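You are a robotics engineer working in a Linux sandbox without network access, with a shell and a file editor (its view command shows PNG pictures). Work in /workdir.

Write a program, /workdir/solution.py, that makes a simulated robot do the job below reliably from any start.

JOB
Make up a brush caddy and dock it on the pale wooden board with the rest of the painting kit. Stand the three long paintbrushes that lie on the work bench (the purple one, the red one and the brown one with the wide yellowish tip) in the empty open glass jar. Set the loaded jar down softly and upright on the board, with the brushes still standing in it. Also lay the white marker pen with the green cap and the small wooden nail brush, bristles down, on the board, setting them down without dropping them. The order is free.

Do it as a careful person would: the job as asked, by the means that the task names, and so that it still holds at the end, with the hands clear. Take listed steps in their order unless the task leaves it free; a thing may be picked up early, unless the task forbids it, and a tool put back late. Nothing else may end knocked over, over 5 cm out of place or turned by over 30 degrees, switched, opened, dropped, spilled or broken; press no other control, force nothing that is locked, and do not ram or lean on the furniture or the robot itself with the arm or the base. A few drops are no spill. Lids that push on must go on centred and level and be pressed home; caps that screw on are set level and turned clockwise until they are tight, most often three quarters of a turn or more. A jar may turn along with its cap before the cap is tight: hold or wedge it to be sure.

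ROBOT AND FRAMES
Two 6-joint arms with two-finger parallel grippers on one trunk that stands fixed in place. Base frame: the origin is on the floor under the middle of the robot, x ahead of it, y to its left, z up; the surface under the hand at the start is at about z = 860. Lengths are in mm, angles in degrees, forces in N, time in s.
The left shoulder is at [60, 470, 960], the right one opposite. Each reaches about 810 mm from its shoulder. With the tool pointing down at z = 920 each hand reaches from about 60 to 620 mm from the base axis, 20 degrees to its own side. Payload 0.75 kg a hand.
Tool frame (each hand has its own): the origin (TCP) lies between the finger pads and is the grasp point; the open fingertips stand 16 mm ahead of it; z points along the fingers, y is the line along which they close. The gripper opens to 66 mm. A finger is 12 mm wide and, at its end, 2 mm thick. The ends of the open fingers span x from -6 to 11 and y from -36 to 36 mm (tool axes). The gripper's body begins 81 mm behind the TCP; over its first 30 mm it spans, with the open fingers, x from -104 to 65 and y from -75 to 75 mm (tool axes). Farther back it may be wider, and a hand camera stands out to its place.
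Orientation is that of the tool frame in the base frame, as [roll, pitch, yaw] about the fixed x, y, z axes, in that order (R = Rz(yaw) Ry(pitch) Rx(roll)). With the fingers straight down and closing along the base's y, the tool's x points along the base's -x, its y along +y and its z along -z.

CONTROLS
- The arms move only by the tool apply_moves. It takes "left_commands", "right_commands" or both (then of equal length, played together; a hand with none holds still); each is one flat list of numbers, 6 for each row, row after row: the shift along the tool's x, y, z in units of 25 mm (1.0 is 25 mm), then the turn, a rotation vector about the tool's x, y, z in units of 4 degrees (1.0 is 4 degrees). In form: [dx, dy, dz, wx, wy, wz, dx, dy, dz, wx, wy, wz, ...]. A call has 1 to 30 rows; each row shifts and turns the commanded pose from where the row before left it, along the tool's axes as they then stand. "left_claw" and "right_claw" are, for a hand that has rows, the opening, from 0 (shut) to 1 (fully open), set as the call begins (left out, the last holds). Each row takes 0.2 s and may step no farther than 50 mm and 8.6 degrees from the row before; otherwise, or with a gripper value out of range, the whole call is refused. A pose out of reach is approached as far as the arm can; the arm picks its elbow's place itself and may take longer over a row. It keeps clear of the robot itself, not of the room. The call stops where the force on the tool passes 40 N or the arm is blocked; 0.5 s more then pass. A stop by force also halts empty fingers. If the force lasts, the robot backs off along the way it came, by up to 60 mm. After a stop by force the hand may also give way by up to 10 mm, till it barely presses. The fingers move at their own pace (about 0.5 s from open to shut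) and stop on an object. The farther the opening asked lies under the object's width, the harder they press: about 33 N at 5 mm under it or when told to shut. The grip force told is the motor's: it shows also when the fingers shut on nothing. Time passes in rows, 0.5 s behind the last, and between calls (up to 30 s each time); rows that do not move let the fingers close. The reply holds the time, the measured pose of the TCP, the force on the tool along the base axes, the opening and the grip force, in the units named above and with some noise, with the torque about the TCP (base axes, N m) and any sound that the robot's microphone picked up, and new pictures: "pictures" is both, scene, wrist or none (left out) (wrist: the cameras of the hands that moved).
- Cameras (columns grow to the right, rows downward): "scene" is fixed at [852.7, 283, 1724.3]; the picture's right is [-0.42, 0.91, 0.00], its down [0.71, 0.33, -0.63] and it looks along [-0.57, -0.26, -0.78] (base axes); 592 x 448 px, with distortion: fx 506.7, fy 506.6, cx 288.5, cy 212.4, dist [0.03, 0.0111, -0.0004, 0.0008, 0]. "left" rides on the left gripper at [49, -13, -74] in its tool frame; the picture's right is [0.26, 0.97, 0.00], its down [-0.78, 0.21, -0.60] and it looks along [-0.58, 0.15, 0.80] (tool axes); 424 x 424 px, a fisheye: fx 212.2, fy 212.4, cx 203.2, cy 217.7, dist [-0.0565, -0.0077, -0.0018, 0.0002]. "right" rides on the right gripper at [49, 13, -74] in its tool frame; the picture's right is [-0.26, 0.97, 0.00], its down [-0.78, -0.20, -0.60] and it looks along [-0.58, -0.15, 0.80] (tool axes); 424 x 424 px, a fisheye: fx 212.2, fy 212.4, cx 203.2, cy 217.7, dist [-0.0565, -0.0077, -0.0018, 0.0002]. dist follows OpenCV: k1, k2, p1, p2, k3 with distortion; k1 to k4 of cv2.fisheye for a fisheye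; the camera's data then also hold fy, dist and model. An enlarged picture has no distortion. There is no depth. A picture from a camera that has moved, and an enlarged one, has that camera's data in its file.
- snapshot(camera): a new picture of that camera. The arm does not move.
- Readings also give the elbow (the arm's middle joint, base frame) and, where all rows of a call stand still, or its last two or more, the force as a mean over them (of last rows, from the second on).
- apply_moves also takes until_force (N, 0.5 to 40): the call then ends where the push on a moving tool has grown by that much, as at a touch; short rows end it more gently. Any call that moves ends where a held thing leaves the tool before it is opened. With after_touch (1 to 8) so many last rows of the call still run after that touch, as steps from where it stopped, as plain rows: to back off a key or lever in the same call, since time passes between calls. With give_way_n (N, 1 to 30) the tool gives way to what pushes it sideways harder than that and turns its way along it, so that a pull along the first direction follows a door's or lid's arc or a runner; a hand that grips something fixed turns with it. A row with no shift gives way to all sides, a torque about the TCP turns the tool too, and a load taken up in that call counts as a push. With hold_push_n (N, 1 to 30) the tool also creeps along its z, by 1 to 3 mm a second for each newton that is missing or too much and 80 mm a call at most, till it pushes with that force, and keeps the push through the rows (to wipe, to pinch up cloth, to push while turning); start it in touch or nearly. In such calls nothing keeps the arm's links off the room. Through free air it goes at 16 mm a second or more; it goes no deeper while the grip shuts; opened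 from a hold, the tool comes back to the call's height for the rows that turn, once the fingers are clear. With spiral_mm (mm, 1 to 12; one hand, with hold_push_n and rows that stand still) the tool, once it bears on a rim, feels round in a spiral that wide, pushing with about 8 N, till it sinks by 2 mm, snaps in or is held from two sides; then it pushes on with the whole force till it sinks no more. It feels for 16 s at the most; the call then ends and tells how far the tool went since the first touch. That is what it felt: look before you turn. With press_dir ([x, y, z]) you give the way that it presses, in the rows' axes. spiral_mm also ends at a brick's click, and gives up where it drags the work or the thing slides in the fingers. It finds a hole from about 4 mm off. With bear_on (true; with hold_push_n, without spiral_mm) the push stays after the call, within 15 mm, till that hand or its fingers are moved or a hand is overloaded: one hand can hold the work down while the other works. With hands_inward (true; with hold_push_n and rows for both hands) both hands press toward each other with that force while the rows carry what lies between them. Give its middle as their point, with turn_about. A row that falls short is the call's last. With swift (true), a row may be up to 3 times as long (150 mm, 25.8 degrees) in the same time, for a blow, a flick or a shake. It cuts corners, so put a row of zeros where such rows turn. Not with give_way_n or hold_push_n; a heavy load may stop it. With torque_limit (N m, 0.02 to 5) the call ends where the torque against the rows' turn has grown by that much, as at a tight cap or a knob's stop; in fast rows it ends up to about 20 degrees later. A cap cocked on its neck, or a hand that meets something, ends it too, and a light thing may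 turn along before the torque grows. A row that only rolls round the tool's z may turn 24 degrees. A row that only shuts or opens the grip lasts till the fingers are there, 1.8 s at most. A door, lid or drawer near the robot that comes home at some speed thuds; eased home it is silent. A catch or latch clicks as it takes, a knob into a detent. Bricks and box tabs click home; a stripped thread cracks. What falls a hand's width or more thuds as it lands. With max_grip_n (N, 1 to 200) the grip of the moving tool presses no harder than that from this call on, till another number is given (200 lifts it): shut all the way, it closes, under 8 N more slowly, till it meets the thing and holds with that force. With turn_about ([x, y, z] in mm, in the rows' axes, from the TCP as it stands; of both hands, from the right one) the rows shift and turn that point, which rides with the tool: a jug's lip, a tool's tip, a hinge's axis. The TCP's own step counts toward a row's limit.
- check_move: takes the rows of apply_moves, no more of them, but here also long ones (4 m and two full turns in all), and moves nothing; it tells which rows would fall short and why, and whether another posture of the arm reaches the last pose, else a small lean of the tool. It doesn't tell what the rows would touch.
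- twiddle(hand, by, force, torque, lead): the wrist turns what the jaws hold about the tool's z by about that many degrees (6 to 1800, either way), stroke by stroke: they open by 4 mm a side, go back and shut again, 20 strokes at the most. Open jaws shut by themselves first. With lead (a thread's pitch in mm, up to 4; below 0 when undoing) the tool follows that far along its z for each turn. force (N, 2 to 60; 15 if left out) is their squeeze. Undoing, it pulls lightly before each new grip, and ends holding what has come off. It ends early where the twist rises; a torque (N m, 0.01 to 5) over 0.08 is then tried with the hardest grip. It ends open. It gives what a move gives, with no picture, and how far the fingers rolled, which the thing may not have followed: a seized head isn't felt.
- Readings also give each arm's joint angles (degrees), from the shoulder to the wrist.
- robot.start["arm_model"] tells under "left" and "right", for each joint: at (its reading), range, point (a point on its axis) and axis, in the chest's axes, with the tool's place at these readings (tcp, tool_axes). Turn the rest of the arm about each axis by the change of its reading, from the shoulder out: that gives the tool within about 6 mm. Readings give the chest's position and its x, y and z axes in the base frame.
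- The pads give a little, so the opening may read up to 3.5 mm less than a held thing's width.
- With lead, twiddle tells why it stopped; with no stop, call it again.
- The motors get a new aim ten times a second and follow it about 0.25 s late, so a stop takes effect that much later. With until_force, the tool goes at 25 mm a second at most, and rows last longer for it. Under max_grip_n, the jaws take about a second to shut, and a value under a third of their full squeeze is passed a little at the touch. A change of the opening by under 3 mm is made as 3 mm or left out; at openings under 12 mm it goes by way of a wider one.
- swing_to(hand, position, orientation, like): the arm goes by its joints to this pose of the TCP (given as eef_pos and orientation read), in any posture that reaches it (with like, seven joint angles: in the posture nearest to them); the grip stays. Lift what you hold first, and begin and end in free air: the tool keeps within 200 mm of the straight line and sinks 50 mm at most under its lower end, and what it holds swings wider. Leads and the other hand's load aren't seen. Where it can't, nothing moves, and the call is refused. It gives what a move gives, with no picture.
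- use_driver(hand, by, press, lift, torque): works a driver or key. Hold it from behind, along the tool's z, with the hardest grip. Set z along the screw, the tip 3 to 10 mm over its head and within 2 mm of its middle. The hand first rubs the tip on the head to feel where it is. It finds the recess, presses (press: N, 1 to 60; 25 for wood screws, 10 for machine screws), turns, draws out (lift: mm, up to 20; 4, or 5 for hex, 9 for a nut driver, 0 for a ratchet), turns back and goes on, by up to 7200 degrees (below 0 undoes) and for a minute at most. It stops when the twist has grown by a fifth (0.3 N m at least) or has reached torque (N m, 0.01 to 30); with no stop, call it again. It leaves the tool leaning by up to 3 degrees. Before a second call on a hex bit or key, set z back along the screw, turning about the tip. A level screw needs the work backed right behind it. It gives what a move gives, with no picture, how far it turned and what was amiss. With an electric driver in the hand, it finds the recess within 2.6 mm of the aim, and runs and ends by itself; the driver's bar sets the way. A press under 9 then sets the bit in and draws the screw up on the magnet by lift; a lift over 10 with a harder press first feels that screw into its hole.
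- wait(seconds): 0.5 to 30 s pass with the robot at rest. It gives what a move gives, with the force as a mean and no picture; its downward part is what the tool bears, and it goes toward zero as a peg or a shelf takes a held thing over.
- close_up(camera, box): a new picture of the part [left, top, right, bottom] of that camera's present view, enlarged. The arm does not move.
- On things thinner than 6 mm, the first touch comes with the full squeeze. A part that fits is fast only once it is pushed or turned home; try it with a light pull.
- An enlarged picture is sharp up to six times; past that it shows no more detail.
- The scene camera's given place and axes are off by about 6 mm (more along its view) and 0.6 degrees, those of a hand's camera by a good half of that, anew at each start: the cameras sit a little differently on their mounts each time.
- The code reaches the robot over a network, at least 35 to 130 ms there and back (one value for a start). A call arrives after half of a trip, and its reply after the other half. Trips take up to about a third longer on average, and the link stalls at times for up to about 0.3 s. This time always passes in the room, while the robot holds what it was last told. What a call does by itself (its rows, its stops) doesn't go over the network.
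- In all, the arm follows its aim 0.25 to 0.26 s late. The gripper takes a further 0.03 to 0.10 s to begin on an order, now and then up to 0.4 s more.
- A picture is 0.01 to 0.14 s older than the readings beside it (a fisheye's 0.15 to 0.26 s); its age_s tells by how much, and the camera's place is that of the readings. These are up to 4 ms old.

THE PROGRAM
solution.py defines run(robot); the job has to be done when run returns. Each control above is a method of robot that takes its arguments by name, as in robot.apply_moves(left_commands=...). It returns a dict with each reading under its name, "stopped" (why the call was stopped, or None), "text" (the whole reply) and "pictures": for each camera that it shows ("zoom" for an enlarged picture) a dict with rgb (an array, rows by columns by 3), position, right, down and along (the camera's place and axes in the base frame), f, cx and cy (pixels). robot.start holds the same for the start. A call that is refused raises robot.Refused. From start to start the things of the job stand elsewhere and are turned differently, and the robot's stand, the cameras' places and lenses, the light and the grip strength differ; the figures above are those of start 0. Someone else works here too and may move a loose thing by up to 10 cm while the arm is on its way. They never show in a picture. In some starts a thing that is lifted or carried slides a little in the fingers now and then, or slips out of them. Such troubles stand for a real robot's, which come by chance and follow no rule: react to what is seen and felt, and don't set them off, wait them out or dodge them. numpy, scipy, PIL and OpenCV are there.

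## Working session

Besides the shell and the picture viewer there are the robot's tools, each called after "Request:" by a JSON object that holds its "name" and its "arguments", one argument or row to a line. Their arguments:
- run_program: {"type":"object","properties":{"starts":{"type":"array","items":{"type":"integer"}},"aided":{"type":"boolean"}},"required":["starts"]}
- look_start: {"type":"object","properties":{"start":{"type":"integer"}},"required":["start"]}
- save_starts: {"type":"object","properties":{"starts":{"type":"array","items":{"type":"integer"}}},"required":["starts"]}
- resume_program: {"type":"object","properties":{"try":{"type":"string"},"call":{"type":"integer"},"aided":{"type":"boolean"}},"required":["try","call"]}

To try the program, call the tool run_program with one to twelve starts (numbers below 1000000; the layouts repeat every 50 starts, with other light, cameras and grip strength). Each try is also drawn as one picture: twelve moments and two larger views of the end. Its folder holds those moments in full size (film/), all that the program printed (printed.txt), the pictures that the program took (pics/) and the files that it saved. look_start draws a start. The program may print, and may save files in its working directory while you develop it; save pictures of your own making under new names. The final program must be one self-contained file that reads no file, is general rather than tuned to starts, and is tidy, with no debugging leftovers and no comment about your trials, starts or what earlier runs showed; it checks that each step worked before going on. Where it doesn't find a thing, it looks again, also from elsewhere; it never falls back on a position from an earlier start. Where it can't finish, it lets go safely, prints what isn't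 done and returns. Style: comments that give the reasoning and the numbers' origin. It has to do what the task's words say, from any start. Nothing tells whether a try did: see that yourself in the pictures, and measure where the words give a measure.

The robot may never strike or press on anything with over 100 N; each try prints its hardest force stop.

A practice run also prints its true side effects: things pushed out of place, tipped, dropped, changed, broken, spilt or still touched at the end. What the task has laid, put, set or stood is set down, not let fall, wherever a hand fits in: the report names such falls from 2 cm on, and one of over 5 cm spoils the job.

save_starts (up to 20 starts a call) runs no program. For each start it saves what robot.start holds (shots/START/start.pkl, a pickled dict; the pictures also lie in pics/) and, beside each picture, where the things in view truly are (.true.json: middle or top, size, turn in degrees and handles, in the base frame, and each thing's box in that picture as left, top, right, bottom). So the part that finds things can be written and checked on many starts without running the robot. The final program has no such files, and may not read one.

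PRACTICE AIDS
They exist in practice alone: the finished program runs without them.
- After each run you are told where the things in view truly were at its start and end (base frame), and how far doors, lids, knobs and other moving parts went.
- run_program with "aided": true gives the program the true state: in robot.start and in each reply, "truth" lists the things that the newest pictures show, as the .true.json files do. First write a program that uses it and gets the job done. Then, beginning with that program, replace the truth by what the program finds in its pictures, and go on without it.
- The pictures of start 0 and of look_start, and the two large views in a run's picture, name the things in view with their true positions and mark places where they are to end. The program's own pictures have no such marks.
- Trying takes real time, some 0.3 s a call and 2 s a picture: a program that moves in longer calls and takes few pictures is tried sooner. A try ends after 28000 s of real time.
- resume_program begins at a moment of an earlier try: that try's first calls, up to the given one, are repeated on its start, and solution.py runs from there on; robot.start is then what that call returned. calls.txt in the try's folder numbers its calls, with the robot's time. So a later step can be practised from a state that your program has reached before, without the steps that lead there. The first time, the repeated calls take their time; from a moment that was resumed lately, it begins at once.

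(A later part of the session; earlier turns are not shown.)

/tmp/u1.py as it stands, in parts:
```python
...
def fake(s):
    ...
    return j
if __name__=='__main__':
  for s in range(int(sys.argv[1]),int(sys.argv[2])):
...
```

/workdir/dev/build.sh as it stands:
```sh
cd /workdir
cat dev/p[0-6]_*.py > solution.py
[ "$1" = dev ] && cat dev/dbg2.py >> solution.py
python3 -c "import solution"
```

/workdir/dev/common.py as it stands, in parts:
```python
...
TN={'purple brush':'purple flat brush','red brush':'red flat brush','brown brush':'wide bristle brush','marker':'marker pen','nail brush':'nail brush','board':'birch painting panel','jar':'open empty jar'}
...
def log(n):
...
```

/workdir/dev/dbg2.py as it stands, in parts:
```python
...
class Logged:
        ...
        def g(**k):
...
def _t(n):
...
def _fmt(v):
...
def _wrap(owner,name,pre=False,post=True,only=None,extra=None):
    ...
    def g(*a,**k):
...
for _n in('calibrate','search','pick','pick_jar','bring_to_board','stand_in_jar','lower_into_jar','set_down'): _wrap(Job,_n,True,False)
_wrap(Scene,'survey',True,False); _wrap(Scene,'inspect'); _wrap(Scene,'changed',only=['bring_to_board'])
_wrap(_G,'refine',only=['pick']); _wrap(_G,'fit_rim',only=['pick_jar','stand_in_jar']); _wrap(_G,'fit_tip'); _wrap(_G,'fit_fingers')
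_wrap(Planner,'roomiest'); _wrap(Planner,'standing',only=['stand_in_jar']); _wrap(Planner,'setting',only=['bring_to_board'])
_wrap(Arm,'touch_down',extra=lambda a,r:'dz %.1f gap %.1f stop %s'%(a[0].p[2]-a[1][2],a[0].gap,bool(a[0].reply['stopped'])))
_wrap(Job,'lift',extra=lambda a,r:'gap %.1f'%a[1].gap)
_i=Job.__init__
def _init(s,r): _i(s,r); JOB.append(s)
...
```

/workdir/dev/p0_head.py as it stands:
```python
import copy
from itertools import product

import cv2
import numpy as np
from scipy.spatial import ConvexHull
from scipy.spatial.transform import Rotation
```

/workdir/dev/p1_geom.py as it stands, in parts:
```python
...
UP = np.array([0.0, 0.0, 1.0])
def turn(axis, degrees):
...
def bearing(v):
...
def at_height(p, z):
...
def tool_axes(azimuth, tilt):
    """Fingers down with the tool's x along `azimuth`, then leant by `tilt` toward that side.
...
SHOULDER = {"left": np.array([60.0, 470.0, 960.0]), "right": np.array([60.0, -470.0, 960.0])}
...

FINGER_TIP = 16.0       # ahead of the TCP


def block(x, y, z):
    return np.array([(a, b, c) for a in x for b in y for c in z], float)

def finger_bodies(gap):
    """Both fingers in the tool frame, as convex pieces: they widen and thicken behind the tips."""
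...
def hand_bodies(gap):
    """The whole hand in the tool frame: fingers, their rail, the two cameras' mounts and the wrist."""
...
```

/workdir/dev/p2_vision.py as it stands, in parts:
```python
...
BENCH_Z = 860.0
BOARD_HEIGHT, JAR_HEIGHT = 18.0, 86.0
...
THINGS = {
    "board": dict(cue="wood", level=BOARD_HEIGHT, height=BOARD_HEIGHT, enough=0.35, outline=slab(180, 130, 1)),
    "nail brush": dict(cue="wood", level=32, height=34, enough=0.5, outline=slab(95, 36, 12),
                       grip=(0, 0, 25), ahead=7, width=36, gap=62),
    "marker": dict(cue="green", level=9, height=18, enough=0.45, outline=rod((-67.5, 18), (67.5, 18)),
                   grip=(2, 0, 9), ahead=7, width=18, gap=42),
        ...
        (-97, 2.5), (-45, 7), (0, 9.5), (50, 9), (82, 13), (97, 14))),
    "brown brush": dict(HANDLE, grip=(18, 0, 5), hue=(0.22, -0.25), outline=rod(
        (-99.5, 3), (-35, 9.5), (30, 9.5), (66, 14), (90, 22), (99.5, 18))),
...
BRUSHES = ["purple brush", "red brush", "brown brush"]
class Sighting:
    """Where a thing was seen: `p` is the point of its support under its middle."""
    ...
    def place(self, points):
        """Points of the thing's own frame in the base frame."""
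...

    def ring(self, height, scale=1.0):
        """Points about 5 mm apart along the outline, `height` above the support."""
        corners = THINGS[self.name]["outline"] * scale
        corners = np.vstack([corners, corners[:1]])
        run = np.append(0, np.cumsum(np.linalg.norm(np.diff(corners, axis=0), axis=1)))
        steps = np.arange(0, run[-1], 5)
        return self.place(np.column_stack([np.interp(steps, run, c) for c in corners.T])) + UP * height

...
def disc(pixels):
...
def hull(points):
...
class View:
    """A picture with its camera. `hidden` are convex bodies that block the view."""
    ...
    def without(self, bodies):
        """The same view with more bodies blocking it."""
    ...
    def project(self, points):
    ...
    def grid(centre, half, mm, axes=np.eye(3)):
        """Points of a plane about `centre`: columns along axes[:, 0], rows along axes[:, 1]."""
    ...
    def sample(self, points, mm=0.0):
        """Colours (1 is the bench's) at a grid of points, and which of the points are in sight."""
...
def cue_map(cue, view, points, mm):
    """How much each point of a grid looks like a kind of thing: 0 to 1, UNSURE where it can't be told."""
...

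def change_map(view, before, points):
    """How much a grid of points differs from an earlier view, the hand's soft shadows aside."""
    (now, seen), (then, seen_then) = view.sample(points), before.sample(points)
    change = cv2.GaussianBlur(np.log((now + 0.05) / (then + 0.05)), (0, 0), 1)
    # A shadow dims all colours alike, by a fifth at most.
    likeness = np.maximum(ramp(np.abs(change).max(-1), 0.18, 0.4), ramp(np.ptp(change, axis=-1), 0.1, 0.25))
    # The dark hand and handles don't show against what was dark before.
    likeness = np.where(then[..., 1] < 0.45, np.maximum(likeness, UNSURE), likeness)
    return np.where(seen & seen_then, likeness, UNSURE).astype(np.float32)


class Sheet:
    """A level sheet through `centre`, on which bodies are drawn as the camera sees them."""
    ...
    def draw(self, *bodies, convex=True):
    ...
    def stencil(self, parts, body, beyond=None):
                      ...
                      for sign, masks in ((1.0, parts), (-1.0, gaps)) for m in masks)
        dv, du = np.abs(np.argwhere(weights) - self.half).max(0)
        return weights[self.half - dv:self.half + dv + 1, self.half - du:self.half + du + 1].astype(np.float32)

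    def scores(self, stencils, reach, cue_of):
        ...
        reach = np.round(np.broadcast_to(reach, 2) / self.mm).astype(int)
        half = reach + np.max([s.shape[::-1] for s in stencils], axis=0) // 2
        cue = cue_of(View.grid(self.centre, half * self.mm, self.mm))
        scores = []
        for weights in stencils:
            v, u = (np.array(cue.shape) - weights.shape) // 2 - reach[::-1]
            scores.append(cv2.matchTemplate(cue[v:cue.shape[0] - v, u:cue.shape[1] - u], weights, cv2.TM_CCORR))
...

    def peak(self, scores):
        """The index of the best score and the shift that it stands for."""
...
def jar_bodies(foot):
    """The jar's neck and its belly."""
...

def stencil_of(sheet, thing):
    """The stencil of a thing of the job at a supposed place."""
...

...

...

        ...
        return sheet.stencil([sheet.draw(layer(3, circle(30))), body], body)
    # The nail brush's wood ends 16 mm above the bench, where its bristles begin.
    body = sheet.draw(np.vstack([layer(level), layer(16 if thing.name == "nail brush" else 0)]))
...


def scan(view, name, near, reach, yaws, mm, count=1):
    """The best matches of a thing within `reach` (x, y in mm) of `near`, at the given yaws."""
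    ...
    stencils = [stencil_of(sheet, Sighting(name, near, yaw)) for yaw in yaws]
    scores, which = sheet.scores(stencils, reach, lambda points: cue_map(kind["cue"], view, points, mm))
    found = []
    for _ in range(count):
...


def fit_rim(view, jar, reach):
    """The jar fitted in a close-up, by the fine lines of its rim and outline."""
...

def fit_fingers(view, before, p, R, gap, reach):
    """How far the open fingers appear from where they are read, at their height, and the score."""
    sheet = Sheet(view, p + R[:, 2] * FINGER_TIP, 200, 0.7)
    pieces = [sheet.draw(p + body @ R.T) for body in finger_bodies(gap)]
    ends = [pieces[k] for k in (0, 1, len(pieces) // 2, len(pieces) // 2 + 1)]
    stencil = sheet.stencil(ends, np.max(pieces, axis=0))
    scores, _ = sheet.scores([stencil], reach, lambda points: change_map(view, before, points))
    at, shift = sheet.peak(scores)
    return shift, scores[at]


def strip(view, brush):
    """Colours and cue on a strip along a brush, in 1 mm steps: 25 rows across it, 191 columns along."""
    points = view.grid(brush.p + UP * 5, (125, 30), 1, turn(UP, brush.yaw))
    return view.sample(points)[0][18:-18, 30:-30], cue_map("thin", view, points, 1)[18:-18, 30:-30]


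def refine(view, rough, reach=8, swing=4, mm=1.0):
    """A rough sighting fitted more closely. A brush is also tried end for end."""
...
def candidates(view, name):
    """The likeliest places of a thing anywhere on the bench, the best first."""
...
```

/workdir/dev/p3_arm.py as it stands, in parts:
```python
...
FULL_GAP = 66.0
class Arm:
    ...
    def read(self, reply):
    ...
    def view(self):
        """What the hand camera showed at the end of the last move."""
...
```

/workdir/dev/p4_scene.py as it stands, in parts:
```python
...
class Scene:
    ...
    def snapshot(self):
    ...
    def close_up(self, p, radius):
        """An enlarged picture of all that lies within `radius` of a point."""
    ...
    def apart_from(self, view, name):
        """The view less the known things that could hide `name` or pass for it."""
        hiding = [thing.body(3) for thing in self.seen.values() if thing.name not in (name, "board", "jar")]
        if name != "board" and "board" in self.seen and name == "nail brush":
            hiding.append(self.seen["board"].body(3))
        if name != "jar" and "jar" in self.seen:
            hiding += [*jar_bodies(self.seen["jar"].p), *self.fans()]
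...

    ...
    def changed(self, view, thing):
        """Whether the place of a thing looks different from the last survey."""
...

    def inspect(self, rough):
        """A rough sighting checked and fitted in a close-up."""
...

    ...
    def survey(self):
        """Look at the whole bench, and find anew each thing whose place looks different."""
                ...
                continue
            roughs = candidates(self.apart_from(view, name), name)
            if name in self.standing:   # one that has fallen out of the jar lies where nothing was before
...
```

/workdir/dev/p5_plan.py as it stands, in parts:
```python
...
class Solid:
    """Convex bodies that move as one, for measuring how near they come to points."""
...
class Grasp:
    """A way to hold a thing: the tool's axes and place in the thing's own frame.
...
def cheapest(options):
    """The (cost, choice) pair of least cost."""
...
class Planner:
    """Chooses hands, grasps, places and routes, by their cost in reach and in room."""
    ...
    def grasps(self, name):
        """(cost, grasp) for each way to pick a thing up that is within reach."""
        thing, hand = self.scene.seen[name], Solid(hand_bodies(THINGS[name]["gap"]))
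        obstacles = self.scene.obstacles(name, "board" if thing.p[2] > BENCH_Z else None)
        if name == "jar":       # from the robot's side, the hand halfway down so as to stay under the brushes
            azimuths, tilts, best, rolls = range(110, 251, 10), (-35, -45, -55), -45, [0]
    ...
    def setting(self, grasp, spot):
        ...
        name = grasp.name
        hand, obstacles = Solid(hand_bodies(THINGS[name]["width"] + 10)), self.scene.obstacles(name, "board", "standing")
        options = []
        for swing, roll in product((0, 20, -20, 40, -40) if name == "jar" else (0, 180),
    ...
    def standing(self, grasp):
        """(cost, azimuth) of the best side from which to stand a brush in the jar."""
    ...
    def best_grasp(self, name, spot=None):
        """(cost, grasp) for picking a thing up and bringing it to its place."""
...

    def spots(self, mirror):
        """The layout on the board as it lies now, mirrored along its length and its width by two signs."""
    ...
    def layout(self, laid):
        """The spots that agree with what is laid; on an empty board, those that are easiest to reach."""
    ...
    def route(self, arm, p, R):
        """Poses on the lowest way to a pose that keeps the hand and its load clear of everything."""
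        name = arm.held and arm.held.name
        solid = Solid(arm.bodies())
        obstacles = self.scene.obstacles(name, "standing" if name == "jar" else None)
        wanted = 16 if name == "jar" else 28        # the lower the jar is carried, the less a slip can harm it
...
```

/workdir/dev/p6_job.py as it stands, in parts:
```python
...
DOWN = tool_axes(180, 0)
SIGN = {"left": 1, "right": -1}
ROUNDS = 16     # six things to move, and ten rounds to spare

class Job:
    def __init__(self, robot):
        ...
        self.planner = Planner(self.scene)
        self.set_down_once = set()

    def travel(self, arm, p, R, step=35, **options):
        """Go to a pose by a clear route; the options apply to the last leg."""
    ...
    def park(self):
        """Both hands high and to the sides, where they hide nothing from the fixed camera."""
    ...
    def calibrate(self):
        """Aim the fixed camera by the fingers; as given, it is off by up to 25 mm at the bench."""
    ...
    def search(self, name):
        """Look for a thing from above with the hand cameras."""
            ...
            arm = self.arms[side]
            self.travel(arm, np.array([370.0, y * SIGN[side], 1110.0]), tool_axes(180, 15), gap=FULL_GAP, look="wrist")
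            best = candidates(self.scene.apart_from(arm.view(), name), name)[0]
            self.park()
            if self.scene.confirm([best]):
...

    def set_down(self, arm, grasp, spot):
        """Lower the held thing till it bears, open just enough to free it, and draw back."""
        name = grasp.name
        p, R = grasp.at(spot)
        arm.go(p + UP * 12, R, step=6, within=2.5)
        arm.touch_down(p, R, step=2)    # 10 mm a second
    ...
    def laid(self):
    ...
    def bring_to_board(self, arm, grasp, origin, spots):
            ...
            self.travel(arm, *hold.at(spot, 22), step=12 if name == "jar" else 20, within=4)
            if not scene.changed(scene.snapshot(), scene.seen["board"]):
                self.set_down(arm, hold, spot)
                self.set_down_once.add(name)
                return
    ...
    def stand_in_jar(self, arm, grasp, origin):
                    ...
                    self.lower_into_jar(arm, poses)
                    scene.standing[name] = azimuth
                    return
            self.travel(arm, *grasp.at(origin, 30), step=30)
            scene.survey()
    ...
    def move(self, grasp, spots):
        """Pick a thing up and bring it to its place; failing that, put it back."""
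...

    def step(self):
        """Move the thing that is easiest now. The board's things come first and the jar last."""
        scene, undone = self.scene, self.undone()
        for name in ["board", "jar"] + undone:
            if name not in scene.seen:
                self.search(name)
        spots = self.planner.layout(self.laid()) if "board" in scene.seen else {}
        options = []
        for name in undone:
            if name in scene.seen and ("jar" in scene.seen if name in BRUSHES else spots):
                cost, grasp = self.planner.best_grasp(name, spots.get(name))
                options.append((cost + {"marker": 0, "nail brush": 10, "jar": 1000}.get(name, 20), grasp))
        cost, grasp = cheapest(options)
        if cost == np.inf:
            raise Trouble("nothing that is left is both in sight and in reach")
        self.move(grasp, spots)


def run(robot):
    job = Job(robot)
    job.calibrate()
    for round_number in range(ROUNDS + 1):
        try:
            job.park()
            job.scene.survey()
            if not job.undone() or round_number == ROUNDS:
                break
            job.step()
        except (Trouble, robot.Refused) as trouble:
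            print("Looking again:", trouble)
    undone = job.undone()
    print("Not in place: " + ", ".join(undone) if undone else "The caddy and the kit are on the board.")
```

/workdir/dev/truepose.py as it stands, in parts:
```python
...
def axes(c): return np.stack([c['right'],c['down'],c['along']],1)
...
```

View /workdir/view/a.png

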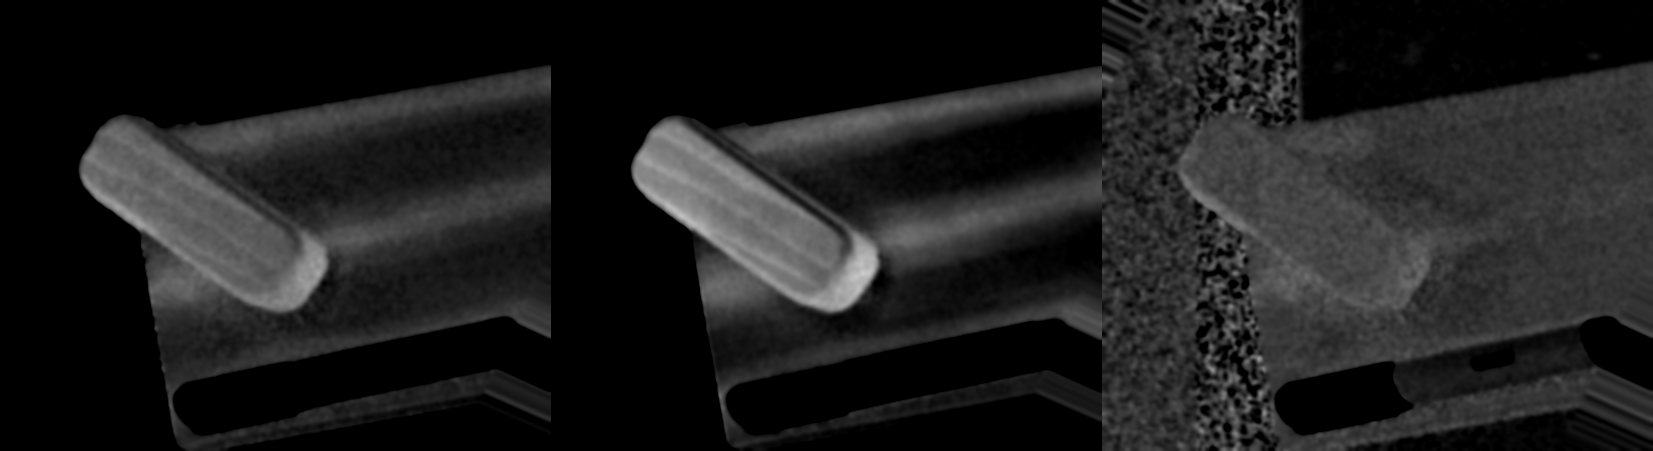

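```bash
cd /workdir; python3 - <<'E'
s=open('dev/p2_vision.py').read()
s=s.replace('''def change_map(view''','''def edge_field(image, faint):
    """Edges as vectors at twice their angle, so that it doesn't matter which side is the brighter.

    Their length nears 1 where the slope per pixel is well over `faint`."""
    down, right = np.gradient(cv2.GaussianBlur(image.astype(np.float32), (0, 0), 1), axis=(0, 1))
    slope = np.atleast_3d(right + 1j * down)
    field = (slope**2).sum(-1) / ((np.abs(slope)**2).sum(-1) + faint**2)
    return np.dstack([field.real, field.imag]).astype(np.float32)


def edge_map(view, points, mm):
    """The sharp edges on a grid of points; shadows and wood grain change by under 0.05 a mm."""
    colours, seen = view.sample(points, mm)
    return edge_field(np.log(colours + 0.05), 0.1 * mm) * seen[..., None]


def change_map(view''')
s=s.replace('''        dv, du = np.abs(np.argwhere(weights) - self.half).max(0)
        return weights''','''        return self.cropped(weights)

    def outline(self, body, cover=0):
        """Weights for an edge map along a drawn body's outline, where `cover` doesn't hide it."""
        field = edge_field(body, 0.25) * np.atleast_3d(1 - cover)
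        return self.cropped(field / max(np.linalg.norm(field, axis=-1).sum(), 1))

    def cropped(self, weights):
        dv, du = np.abs(np.argwhere(weights)[:, :2] - self.half).max(0, initial=1)
        return weights''')
s=s.replace("np.max([s.shape[::-1] for s in stencils], axis=0)","np.max([s.shape[1::-1] for s in stencils], axis=0)")
s=s.replace("(np.array(cue.shape) - weights.shape) // 2","(np.array(cue.shape[:2]) - weights.shape[:2]) // 2")
s=s.replace('''def stencil_of(sheet, thing):''','''def wood_on_wood(thing):
    """The nail brush has the board's colour; there only its outline shows."""
    return thing.name == "nail brush" and thing.p[2] > BENCH_Z


def stencil_of(sheet, thing):''')
a=s.index("    # The nail brush's wood ends"); b=s.index('def scan(')
s=s[:a]+'''    body = sheet.draw(thing.contour())
    if wood_on_wood(thing):
        return sheet.outline(body)
    return sheet.stencil([body & ~cv2.erode(body, disc(24 / sheet.mm))], body)


'''+s[b:]
s=s.replace('''    def ring(self, height''','''    def contour(self):
        """Points whose hull is the thing as it shows against a plain ground."""
        if self.name == "jar":
            return np.vstack(jar_bodies(self.p))
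        outline = THINGS[self.name]["outline"]
        if self.name == "marker":       # a cylinder
            a = np.radians(np.arange(0, 360, 30))
            return self.place([(x, 9 * np.cos(b), 9 + 9 * np.sin(b)) for x in outline[:2, 0] for b in a])
        # The nail brush's wood ends 16 mm above the bench, where its bristles begin.
        heights = (16, 32) if self.name == "nail brush" else (0, THINGS[self.name]["height"])
        return np.vstack([self.place(outline) + UP * height for height in heights])

    def ring(self, height''')
s=s.replace('''    scores, which = sheet.scores(stencils, reach, lambda points: cue_map(kind["cue"], view, points, mm))
''','''    if wood_on_wood(Sighting(name, near)):
        scores, which = sheet.scores(stencils, reach, lambda points: edge_map(view, points, mm))
    else:
        scores, which = sheet.scores(stencils, reach, lambda points: cue_map(kind["cue"], view, points, mm))
''')
s=s.replace('''def strip(view''','''def fit_held(view, thing, p, R, gap, reach):
    """A held thing fitted by its outline and that of the fingers; `thing` is where the readings put it."""
    sheet = Sheet(view, thing.p + UP * THINGS[thing.name]["level"], 260, 0.8)
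    stencils, yaws = [], np.arange(-6, 6.1, 1.5)
    for yaw in yaws:
        spin = turn(UP, yaw)
        hand = [sheet.draw(thing.p + (p - thing.p + body @ R.T) @ spin.T) for body in hand_bodies(gap)]
        ends = [hand[k] for k in FINGER_ENDS]
        # The upper parts of the hand are drawn only roughly, and the arm's errors shift them.
        cover = cv2.dilate(np.max([part for k, part in enumerate(hand) if k not in FINGER_ENDS], axis=0), disc(8 / sheet.mm))
        body = sheet.draw(Sighting(thing.name, thing.p, thing.yaw + yaw).contour())
        stencils.append(sheet.outline(np.max([body, *ends], axis=0), cover))
    scores, which = sheet.scores(stencils, reach, lambda points: edge_map(view, points, sheet.mm))
    at, shift = sheet.peak(scores)
    return Sighting(thing.name, thing.p + shift, thing.yaw + yaws[which[at]], scores[at])


def strip(view''')
a=s.index('def fit_fingers'); b=s.index('def fit_held')
s=s[:a]+'''def fit_fingers(view, before, p, R, gap, reach):
    """How far the open fingers appear from where they are read, at their height, and the score.

    Each finger is fitted by itself, since the hand may be turned some degrees from its reading."""
    sheet = Sheet(view, p + R[:, 2] * FINGER_TIP, 200, 0.7)
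    pieces = [sheet.draw(p + body @ R.T) for body in finger_bodies(gap)]
    fits = []
    for ends in FINGER_ENDS[:3], FINGER_ENDS[3:]:
        stencil = sheet.stencil([pieces[k] for k in ends], np.max(pieces, axis=0))
        scores, _ = sheet.scores([stencil], reach, lambda points: change_map(view, before, points))
        at, shift = sheet.peak(scores)
        fits.append((shift, scores[at]))
    shifts, scores = zip(*fits)
    agree = np.linalg.norm(shifts[0] - shifts[1]) < 10
    return np.mean(shifts, axis=0), min(scores) if agree else 0.0


'''+s[b:]
open('dev/p2_vision.py','w').write(s)
s=open('dev/p1_geom.py').read()
s=s.replace('''


FINGER_TIP = 16.0       # ahead of the TCP
''','''

FINGER_TIP = 16.0       # ahead of the TCP
FINGER_ENDS = [0, 1, 2, 5, 6, 7]    # the front three of each finger's five pieces
''')
open('dev/p1_geom.py','w').write(s.rstrip()+'\n\n\n')
E
cat > /tmp/u4.py <<'E'
exec(open('/workdir/dev/common.py').read())
L=log(9)
def st(i,side):
    while side+'_eef_pos' not in L[i][1]: i-=1
    r=L[i][1]; return np.array(r[side+'_eef_pos']),Rotation.from_euler('xyz',r[side+'_orientation'],degrees=True).as_matrix(),r[side+'_finger_gap']
def V(i): return View(list(L[i][1]['pictures'].values())[0])
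print([(i,t) for i,(t,r) in enumerate(L[:12]) if r.get('pictures')])
for i,b,side in((5,3,'left'),(9,7,'right')):
    while not L[b][1].get('pictures'): b-=1
    print(fit_fingers(V(i),V(b),*st(i,side),35))
for i in (64,65):
    f=refine(V(i),Sighting('nail brush',[279,30,878],31),20,8); print(f.p,f.yaw,f.score)
    for f in scan(V(i),'nail brush',np.array([320,36,878.]),90,np.arange(0,180,4),1.2,3): print('  ',f.p,f.yaw,f.score)
for i in (43,44):
    for f in scan(V(i),'nail brush',np.array([320,36,878.]),90,np.arange(0,180,4),1.2,2): print(' empty ',f.p,f.yaw,f.score)
for i,n,side,g in((29,'marker','left',Grasp('left','marker',0,0)),(37,'marker','left',Grasp('left','marker',0,0)),(56,'nail brush','right',Grasp('right','nail brush',0,0))):
    p,R,gap=st(i,side); Rt=R@g.axes.T; th=Sighting(n,p-Rt@g.place,bearing(Rt[:,0]))
    f=fit_held(V(i),th,p,R,gap,20); t=[t for t in L[i][1]['truth'] if t['name']==TN[n]][0]; print(th.p,th.yaw,'fit',f.p,f.yaw,f.score,t['centre'],t['yaw'])
E
python3 /tmp/u4.py
```

```text
[(0, 'start'), (3, 'calibrate'), (5, 'calibrate'), (7, 'calibrate'), (9, 'calibrate'), (11, 'survey')]
(array([4.55, 1.05, 0.  ]), np.float32(0.7686439))
(array([-10.15,  -5.6 ,   0.  ]), 0.0)
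[269.  24. 878.] 34.0 0.4115488529205322
   [268.4  24.  878. ] 36.0 0.38180431723594666
   [274.4  69.6 878. ] 80.0 0.2995953857898712
   [244.4 -26.4 878. ] 92.0 0.28560352325439453
[270.  25. 878.] 34.0 0.49659278988838196
   [269.6  25.2 878. ] 36.0 0.45161235332489014
   [274.4  62.4 878. ] 80.0 0.3256891965866089
   [306.8  84.  878. ] 168.0 0.29684072732925415
 empty  [268.4  39.6 878. ] 80.0 0.40700191259384155
 empty  [288.8 -54.  878. ] 88.0 0.2836284637451172
 empty  [269.6  39.6 878. ] 80.0 0.41187065839767456
 empty  [276.8  75.6 878. ] 80.0 0.28491342067718506
[321.91  77.85 899.5 ] 170.5 fit [319.51  79.45 899.5 ] 170.5 0.5285293459892273 [321.0, 86.0, 906.0] 168.0
[322.2   79.17 899.49] 170.5 fit [319.8   80.77 899.49] 170.5 0.5431337356567383 [321.0, 87.0, 906.0] 168.0
[277.79  31.86 899.3 ] 31.2 fit [257.79  25.46 899.3 ] 32.7 0.2700917422771454 [270.0, 31.0, 918.0] 36.0
```

```bash
cd /workdir; cat > /tmp/u5.py <<'E'
exec(open('/tmp/u4.py').read().split("print([")[0])
def draw(v,bodies,k=1):
    im=cv2.resize(v.rgb.astype(np.uint8),None,fx=k,fy=k,interpolation=cv2.INTER_CUBIC)
    for b in bodies: cv2.polylines(im,[np.round((hull(v.project(b))+.5)*k*16-8).astype(np.int32)],True,(255,0,0),1,cv2.LINE_AA,4)
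    return im
p,R,gap=st(9,'right'); v=V(9); a=draw(v,[p+b@R.T for b in hand_bodies(gap)])
P=View.grid(at_height(p,p[2]-11),(89,67),0.3)[:448,:592]; c=np.dstack([change_map(v,V(7),P)*255]*3); c=cv2.resize(c,(592,448))
v=V(65); b=draw(v,[Sighting('nail brush',[270,25,878],34).contour()])
P=View.grid(np.array([280,30,910.]),(74,56),1); e=edge_map(v,P,1); e=cv2.resize(np.dstack([e*127+127,np.linalg.norm(e,axis=-1)*255]),(592,448))
cv2.imwrite('view/a.png',np.vstack([np.hstack([a,c]),np.hstack([b,e])]).astype(np.uint8)[:,:,::-1])
E
python3 /tmp/u5.py
```

```text
Traceback (most recent call last):
  File "/tmp/u5.py", line 10, in <module>
    cv2.imwrite('view/a.png',np.vstack([np.hstack([a,c]),np.hstack([b,e])]).astype(np.uint8)[:,:,::-1])
                                        ~~~~~~~~~^^^^^^^
ValueError: all the input array dimensions except for the concatenation axis must match exactly, but along dimension 0, the array at index 0 has size 450 and the array at index 1 has size 448
```

View /workdir/view/a.png

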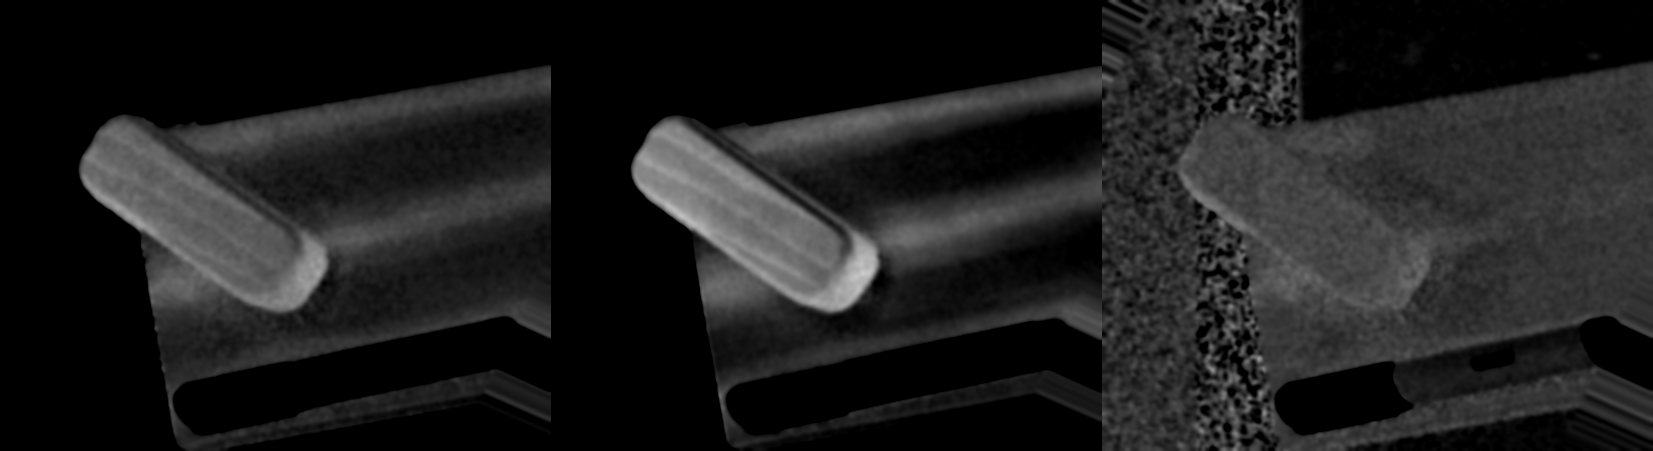

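```bash
cd /workdir; sed -i 's/    return im$/    return cv2.resize(im,(592,448))/' /tmp/u5.py; python3 /tmp/u5.py
```

```text
(no output)
```

View /workdir/view/a.png

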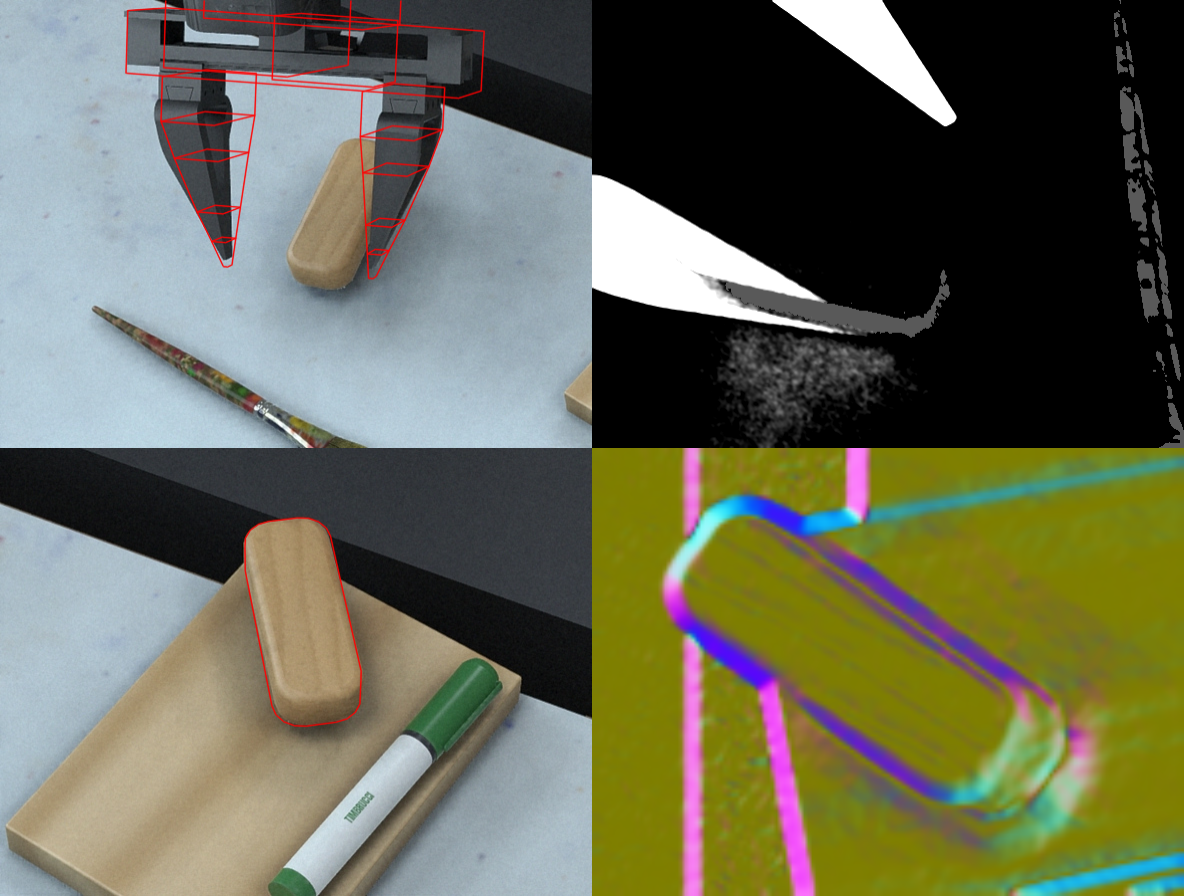

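```bash
cd /workdir; python3 - <<'E'
s=open('dev/p2_vision.py').read()
a=s.index('def fit_fingers'); b=s.index('def fit_held')
s=s[:a]+'''def fit_fingers(view, before, p, R, gap, reach):
    """How far the open fingers appear from where they are read, at their height, and the score."""
    sheet = Sheet(view, p + R[:, 2] * FINGER_TIP, 200, 0.7)
    pieces = [sheet.draw(p + body @ R.T) for body in finger_bodies(gap)]
    stencil = sheet.stencil([pieces[k] for k in FINGER_ENDS], np.max(pieces, axis=0))
    scores, _ = sheet.scores([stencil], reach, lambda points: change_map(view, before, points))
    at, shift = sheet.peak(scores)
    return shift, scores[at]


'''+s[b:]
s=s.replace("0.1 * mm) * seen","0.06 * mm) * seen").replace("change by under 0.05 a mm","change by under 0.03 a mm")
s=s.replace("        return sheet.outline(body)\n","        return 1.5 * sheet.outline(body)    # its edges are faint: a true match gets two thirds\n")
open('dev/p2_vision.py','w').write(s)
s=open('dev/p1_geom.py').read()
s=s.replace("FINGER_ENDS = [0, 1, 2, 5, 6, 7]    # the front three of","FINGER_ENDS = [0, 1, 5, 6]      # the front two of")
open('dev/p1_geom.py','w').write(s)
E
python3 /tmp/u4.py; cat > /tmp/u6.py <<'E'
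exec(open('/tmp/u1.py').read().replace("__name__=='__main__'","0"))
for s in (17,25,39,36,2):
    j=fake(s); sc=j.scene; b=sc.seen['brown brush']; print(s,'brush',b.p,b.yaw,'jar',sc.seen['jar'].p,'dist',[round(np.linalg.norm((sc.seen['jar'].p-SHOULDER[k])[:2])) for k in SHOULDER])
    print('  pick',[(g.side[0],g.tilt,g.roll,round(c,1)) for c,g in j.planner.grasps('brown brush')])
    print('  stand',[(t,)+tuple(np.round(j.planner.standing(Grasp('right','brown brush',180,t)),1).tolist()) for t in range(-30,26,5)])
E
python3 /tmp/u6.py
```

```text
[(0, 'start'), (3, 'calibrate'), (5, 'calibrate'), (7, 'calibrate'), (9, 'calibrate'), (11, 'survey')]
(array([4.2, 0.7, 0. ]), np.float32(0.89120847))
(array([-2.8, -3.5,  0. ]), np.float32(0.57036453))
[269.  24. 878.] 34.0 0.79096519947052
   [269.6  24.  878. ] 32.0 0.7345981597900391
   [245.6 -25.2 878. ] 92.0 0.5283088684082031
   [274.4  60.  878. ] 80.0 0.5007697343826294
[270.  25. 878.] 34.0 0.9088208079338074
   [269.6  25.2 878. ] 36.0 0.8435781002044678
   [274.4  62.4 878. ] 80.0 0.5295059084892273
   [306.8  84.  878. ] 168.0 0.5258316397666931
 empty  [268.4  39.6 878. ] 80.0 0.6408671140670776
 empty  [246.8 -54.  878. ] 92.0 0.5169939398765564
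 empty  [269.6  39.6 878. ] 80.0 0.6377254724502563
 empty  [386.   82.8 878. ] 168.0 0.5628727078437805
[321.91  77.85 899.5 ] 170.5 fit [320.31  79.45 899.5 ] 170.5 0.6737698912620544 [321.0, 86.0, 906.0] 168.0
[322.2   79.17 899.49] 170.5 fit [319.8   80.77 899.49] 170.5 0.6909428834915161 [321.0, 87.0, 906.0] 168.0
[277.79  31.86 899.3 ] 31.2 fit [263.39  31.06 899.3 ] 26.7 0.4242597818374634 [270.0, 31.0, 918.0] 36.0
17 brush [507. -86. 860.] -95.0 jar [565. 146. 860.] dist [600, 797]
  pick [('r', -15, 20, np.float64(10.0)), ('r', -10, 20, np.float64(7.6)), ('r', -5, 20, np.float64(6.2)), ('r', 0, 10, np.float64(4.3)), ('r', 5, 10, np.float64(3.1)), ('r', 10, 0, np.float64(1.4)), ('r', 15, 0, np.float64(0.2)), ('r', 20, 0, np.float64(0.5)), ('r', 25, 0, np.float64(1.0))]
  stand [(-30, inf, -70.0), (-25, inf, -70.0), (-20, inf, -70.0), (-15, inf, -70.0), (-10, inf, -70.0), (-5, inf, -70.0), (0, inf, -70.0), (5, inf, -70.0), (10, inf, -70.0), (15, inf, -70.0), (20, inf, -70.0), (25, inf, -70.0)]
25 brush [ 515. -322.  860.] 71.0 jar [574. 124. 860.] dist [620, 786]
  pick [('r', -20, 0, np.float64(3.5)), ('r', -15, 0, np.float64(3.0)), ('r', -10, 0, np.float64(2.5)), ('r', -5, 0, np.float64(2.0)), ('r', 0, 0, np.float64(1.5)), ('r', 5, 0, np.float64(1.0)), ('r', 10, 0, np.float64(0.5)), ('r', 15, 0, np.float64(0.0)), ('r', 20, 0, np.float64(0.5)), ('r', 25, 0, np.float64(1.5))]
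  stand [(-30, inf, -70.0), (-25, inf, -70.0), (-20, inf, -70.0), (-15, inf, -70.0), (-10, inf, -70.0), (-5, inf, -70.0), (0, inf, -70.0), (5, inf, -70.0), (10, inf, -70.0), (15, inf, -70.0), (20, inf, -70.0), (25, inf, -70.0)]
39 brush [ 480. -256.  860.] 88.0 jar [539. 127. 860.] dist [589, 765]
  pick [('r', -20, 0, np.float64(3.5)), ('r', -15, 0, np.float64(3.0)), ('r', -10, 0, np.float64(2.5)), ('r', -5, 0, np.float64(2.0)), ('r', 0, 0, np.float64(1.5)), ('r', 5, 0, np.float64(1.0)), ('r', 10, 0, np.float64(0.5)), ('r', 15, 0, np.float64(0.0)), ('r', 20, 0, np.float64(0.5)), ('r', 25, 0, np.float64(1.0))]
  stand [(-30, inf, -70.0), (-25, inf, -70.0), (-20, inf, -70.0), (-15, inf, -70.0), (-10, inf, -70.0), (-5, inf, -70.0), (0, inf, -70.0), (5, inf, -70.0), (10, inf, -70.0), (15, inf, -70.0), (20, inf, -70.0), (25, inf, -70.0)]
36 brush [ 402. -156.  860.] 13.0 jar [524. 123. 860.] dist [579, 753]
  pick [('r', -20, 0, np.float64(3.5)), ('r', -15, 0, np.float64(3.0)), ('r', -10, 0, np.float64(2.5)), ('r', -5, 0, np.float64(2.0)), ('r', 0, 0, np.float64(1.5)), ('r', 5, 0, np.float64(1.0)), ('r', 10, 0, np.float64(0.5)), ('r', 15, 0, np.float64(0.0)), ('r', 20, 0, np.float64(0.8)), ('r', 25, 0, np.float64(2.4))]
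  stand [(-30, 35.8, 40.0), (-25, 24.6, 40.0), (-20, 15.6, 40.0), (-15, 12.0, 30.0), (-10, 10.3, 40.0), (-5, 9.5, 40.0), (0, inf, -70.0), (5, inf, -70.0), (10, inf, -70.0), (15, inf, -70.0), (20, inf, -70.0), (25, inf, -70.0)]
2 brush [ 446. -183.  860.] 90.0 jar [430. -33. 860.] dist [624, 573]
  pick [('r', -20, 0, np.float64(3.6)), ('r', -15, 0, np.float64(3.1)), ('r', -10, 0, np.float64(2.6)), ('r', -5, 0, np.float64(2.1)), ('r', 0, 0, np.float64(5.3)), ('r', 5, 0, np.float64(18.0)), ('r', 10, 0, np.float64(37.0)), ('r', 15, 0, np.float64(63.9)), ('r', 20, 0, np.float64(89.9)), ('r', 25, 0, np.float64(98.6))]
  stand [(-30, 29.3, -10.0), (-25, 18.5, -10.0), (-20, 9.4, -10.0), (-15, 5.2, -10.0), (-10, 1.9, 0.0), (-5, 0.1, 0.0), (0, 0.0, 0.0), (5, 0.0, 0.0), (10, 0.0, 0.0), (15, 0.0, 0.0), (20, 0.0, 0.0), (25, 0.0, 0.0)]
```

```bash
cd /workdir; python3 - <<'E'
s=open('dev/p4_scene.py').read()
s=s.replace('''        if name != "board" and "board" in self.seen and name == "nail brush":
            hiding.append(self.seen["board"].body(3))
''','')
s=s.replace('''    def inspect(self''','''    def board_in_place(self):
        """Whether the board still lies where it did, judged by what the arm leaves in sight of it."""
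        board = self.seen["board"]
        fit = scan(self.apart_from(self.snapshot(), "board"), "board", board.p, 110, [board.yaw], 2)[0]
        return fit.score > 0.2 and np.linalg.norm(fit.p - board.p) < 8

    def places_for(self, view, name):
        """Rough sightings of a thing, on the bench or on the board."""
        view = self.apart_from(view, name)
        if name != "nail brush" or "board" not in self.seen:
            return candidates(view, name)
        board = self.seen["board"]
        on_board = scan(view, name, board.p + UP * BOARD_HEIGHT, 90, np.arange(0, 180, 4), 1.5, count=3)
        return candidates(view.without([board.body(3)]), name) + [fit for fit in on_board if self.changed(view, fit)]

    def inspect(self''')
s=s.replace("roughs = candidates(self.apart_from(view, name), name)","roughs = self.places_for(view, name)")
open('dev/p4_scene.py','w').write(s)

s=open('dev/p5_plan.py').read()
s=s.replace('''        hand, obstacles = Solid(hand_bodies(THINGS[name]["width"] + 10)), self.scene.obstacles(name, "board", "standing")
''','''        hand, obstacles = Solid(hand_bodies(THINGS[name]["width"] + 10)), self.scene.obstacles(name, "board")
''')
s=s.replace('''self.scene.obstacles(name, "standing" if name == "jar" else None)''','self.scene.obstacles(name)')
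s=s.replace('''        name = arm.held and arm.held.name
''','''        name = arm.held and arm.held.name
''')
s=s.replace('''    def spots(self, mirror):''','''    def cost_after_docking(self, name, spots):
        """What moving a thing would cost if the jar stood on the board already."""
        later = copy.copy(self.scene)
        later.seen = dict(later.seen, jar=Sighting("jar", spots["jar"].p))
        return Planner(later).best_grasp(name, spots.get(name))[0]

    def spots(self, mirror):''')
s=s.replace('''        obstacles = self.scene.obstacles(name, "board" if thing.p[2] > BENCH_Z else None)
''','''        obstacles = self.scene.obstacles(name, "board" if thing.p[2] > BENCH_Z else None)
''')
s=s.replace('''        hand, obstacles = Solid(hand_bodies(THINGS[name]["width"] + 10)), self.scene.obstacles(name, "board")
''','''        hand = Solid(hand_bodies(THINGS[name]["width"] + 10))
        obstacles = self.scene.obstacles(name, "board", "standing" if name == "jar" else None)
''')
open('dev/p5_plan.py','w').write(s)

s=open('dev/p6_job.py').read()
s=s.replace('''        self.set_down_once = set()
''','''        self.placed = set()             # set down on the board by the hand, and not touched since
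        self.tries = Counter()          # how often each thing has been searched for or reached for
''')
s=s.replace("set_down_once","placed")
s=s.replace('''            self.travel(arm, np.array([370.0, y * SIGN[side], 1110.0]), tool_axes(180, 15), gap=FULL_GAP, look="wrist")
            best = candidates(self.scene.apart_from(arm.view(), name), name)[0]
''','''            self.travel(arm, np.array([340.0, y * SIGN[side], 1090.0]), DOWN, gap=FULL_GAP, look="wrist")
            best = candidates(self.scene.apart_from(arm.view(), name), name)[0]
''')
s=s.replace('''            if not scene.changed(scene.snapshot(), scene.seen["board"]):
                self.set_down(arm, hold, spot)
''','''            if scene.board_in_place():
                self.set_down(arm, hold, spot, self.load_error(arm, hold))
''')
s=s.replace('''    def set_down(self, arm, grasp, spot):
        """Lower the held thing till it bears, open just enough to free it, and draw back."""
        name = grasp.name
        p, R = grasp.at(spot)
''','''    def load_error(self, arm, grasp):
        """How far the held thing hangs from where the readings put it (up to 10 mm), if a close-up shows that."""
        axes = arm.R @ grasp.axes.T
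        believed = Sighting(grasp.name, arm.p - axes @ grasp.place, bearing(axes[:, 0]))
        view = self.scene.close_up(arm.p, 105)
        if grasp.name == "jar":
            fit = fit_rim(view, believed, 16)
        else:
            fit = fit_held(view, believed, arm.p, arm.R, arm.gap, 16)
        return fit.p - believed.p if fit.score > 0.45 else np.zeros(3)

    def set_down(self, arm, grasp, spot, error=0.0):
        """Lower the held thing till it bears, open just enough to free it, and draw back."""
        name = grasp.name
        p, R = grasp.at(spot)
        p = p - error
''')
s=s.replace('''                    scene.standing[name] = azimuth
''','''                    scene.standing[name] = azimuth
                    self.placed.discard("jar")      # the jar is to be set down with all three in it
''')
a=s.index('    def step(self)'); 
s=s[:a]+'''    def step(self):
        """Move the thing that is easiest now; False if there is none left to try.

        The board's things come first, while the hand has room there, and the jar comes last."""
        scene, planner = self.scene, self.planner
        undone = [name for name in self.undone() if self.tries[name] < TRIES]
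        for name in dict.fromkeys(["board", "jar", *undone]):
            if name not in scene.seen and self.tries[name] < TRIES:
                self.tries[name] += 2
                self.search(name)
        spots = planner.layout(self.laid()) if "board" in scene.seen else {}
        plans = {name: planner.best_grasp(name, spots.get(name)) for name in undone
                 if name in scene.seen and ("jar" in scene.seen if name in BRUSHES else spots)}
        jar_plan = plans.pop("jar", (np.inf, None))
        order = {"marker": 0, "nail brush": 10}
        _, name = cheapest((plans[name][0] + order.get(name, 20) + 8 * self.tries[name], name) for name in plans)
        cost, grasp = plans.get(name, (np.inf, None))
        # A jar that stands out of a hand's reach, or in its way, is brought to the board first.
        if cost > 7 and jar_plan[0] < np.inf and (
                cost == np.inf or not scene.on_board("jar") and planner.cost_after_docking(name, spots) < cost - 6):
            cost, grasp = jar_plan
        if cost == np.inf:
            return False
        self.tries[grasp.name] += 1
        self.move(grasp, spots)
        return True


def run(robot):
    job = Job(robot)
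    job.calibrate()
    for _ in range(ROUNDS):
        try:
            job.park()
            job.scene.survey()
            if not job.undone() or not job.step():
                break
        except (Trouble, robot.Refused) as trouble:
            print("Looking again:", trouble)
    undone = job.undone()
    print("Not in place: " + ", ".join(undone) if undone else "The caddy and the kit are on the board.")
'''
s=s.replace("ROUNDS = 16     # six things to move, and ten rounds to spare","TRIES = 6       # for each thing\nROUNDS = 6 * TRIES + 1")
open('dev/p6_job.py','w').write(s)
s=open('dev/p0_head.py').read().replace("from itertools","from collections import Counter\nfrom itertools")
open('dev/p0_head.py','w').write(s)
s=open('dev/dbg2.py').read()
s=s.replace("_wrap(Scene,'changed',only=['bring_to_board'])","_wrap(Scene,'board_in_place'); _wrap(_G,'scan',only=['bring_to_board'],extra=lambda a,r:_fmt(r[0])); _wrap(_G,'fit_held',extra=lambda a,r:_fmt(a[1])+str(_t(r.name)))")
s=s.replace("only=['pick_jar','stand_in_jar']","only=['pick_jar','stand_in_jar','bring_to_board']")
s=s.replace("; _wrap(Planner,'setting',only=['bring_to_board'])","").replace("_wrap(Planner,'standing',only=['stand_in_jar'])","_wrap(Planner,'standing',only=['stand_in_jar']); _wrap(Planner,'cost_after_docking')")
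s=s.replace("_i=Job.__init__","_wrap(Job,'lower_into_jar',extra=lambda a,r:str([_t(n) for n in BRUSHES+['jar'] if _t(n)[0][2]>890]))\n_i=Job.__init__")
open('dev/dbg2.py','w').write(s)
E
sh dev/build.sh dev
```

```text
(no output)
```

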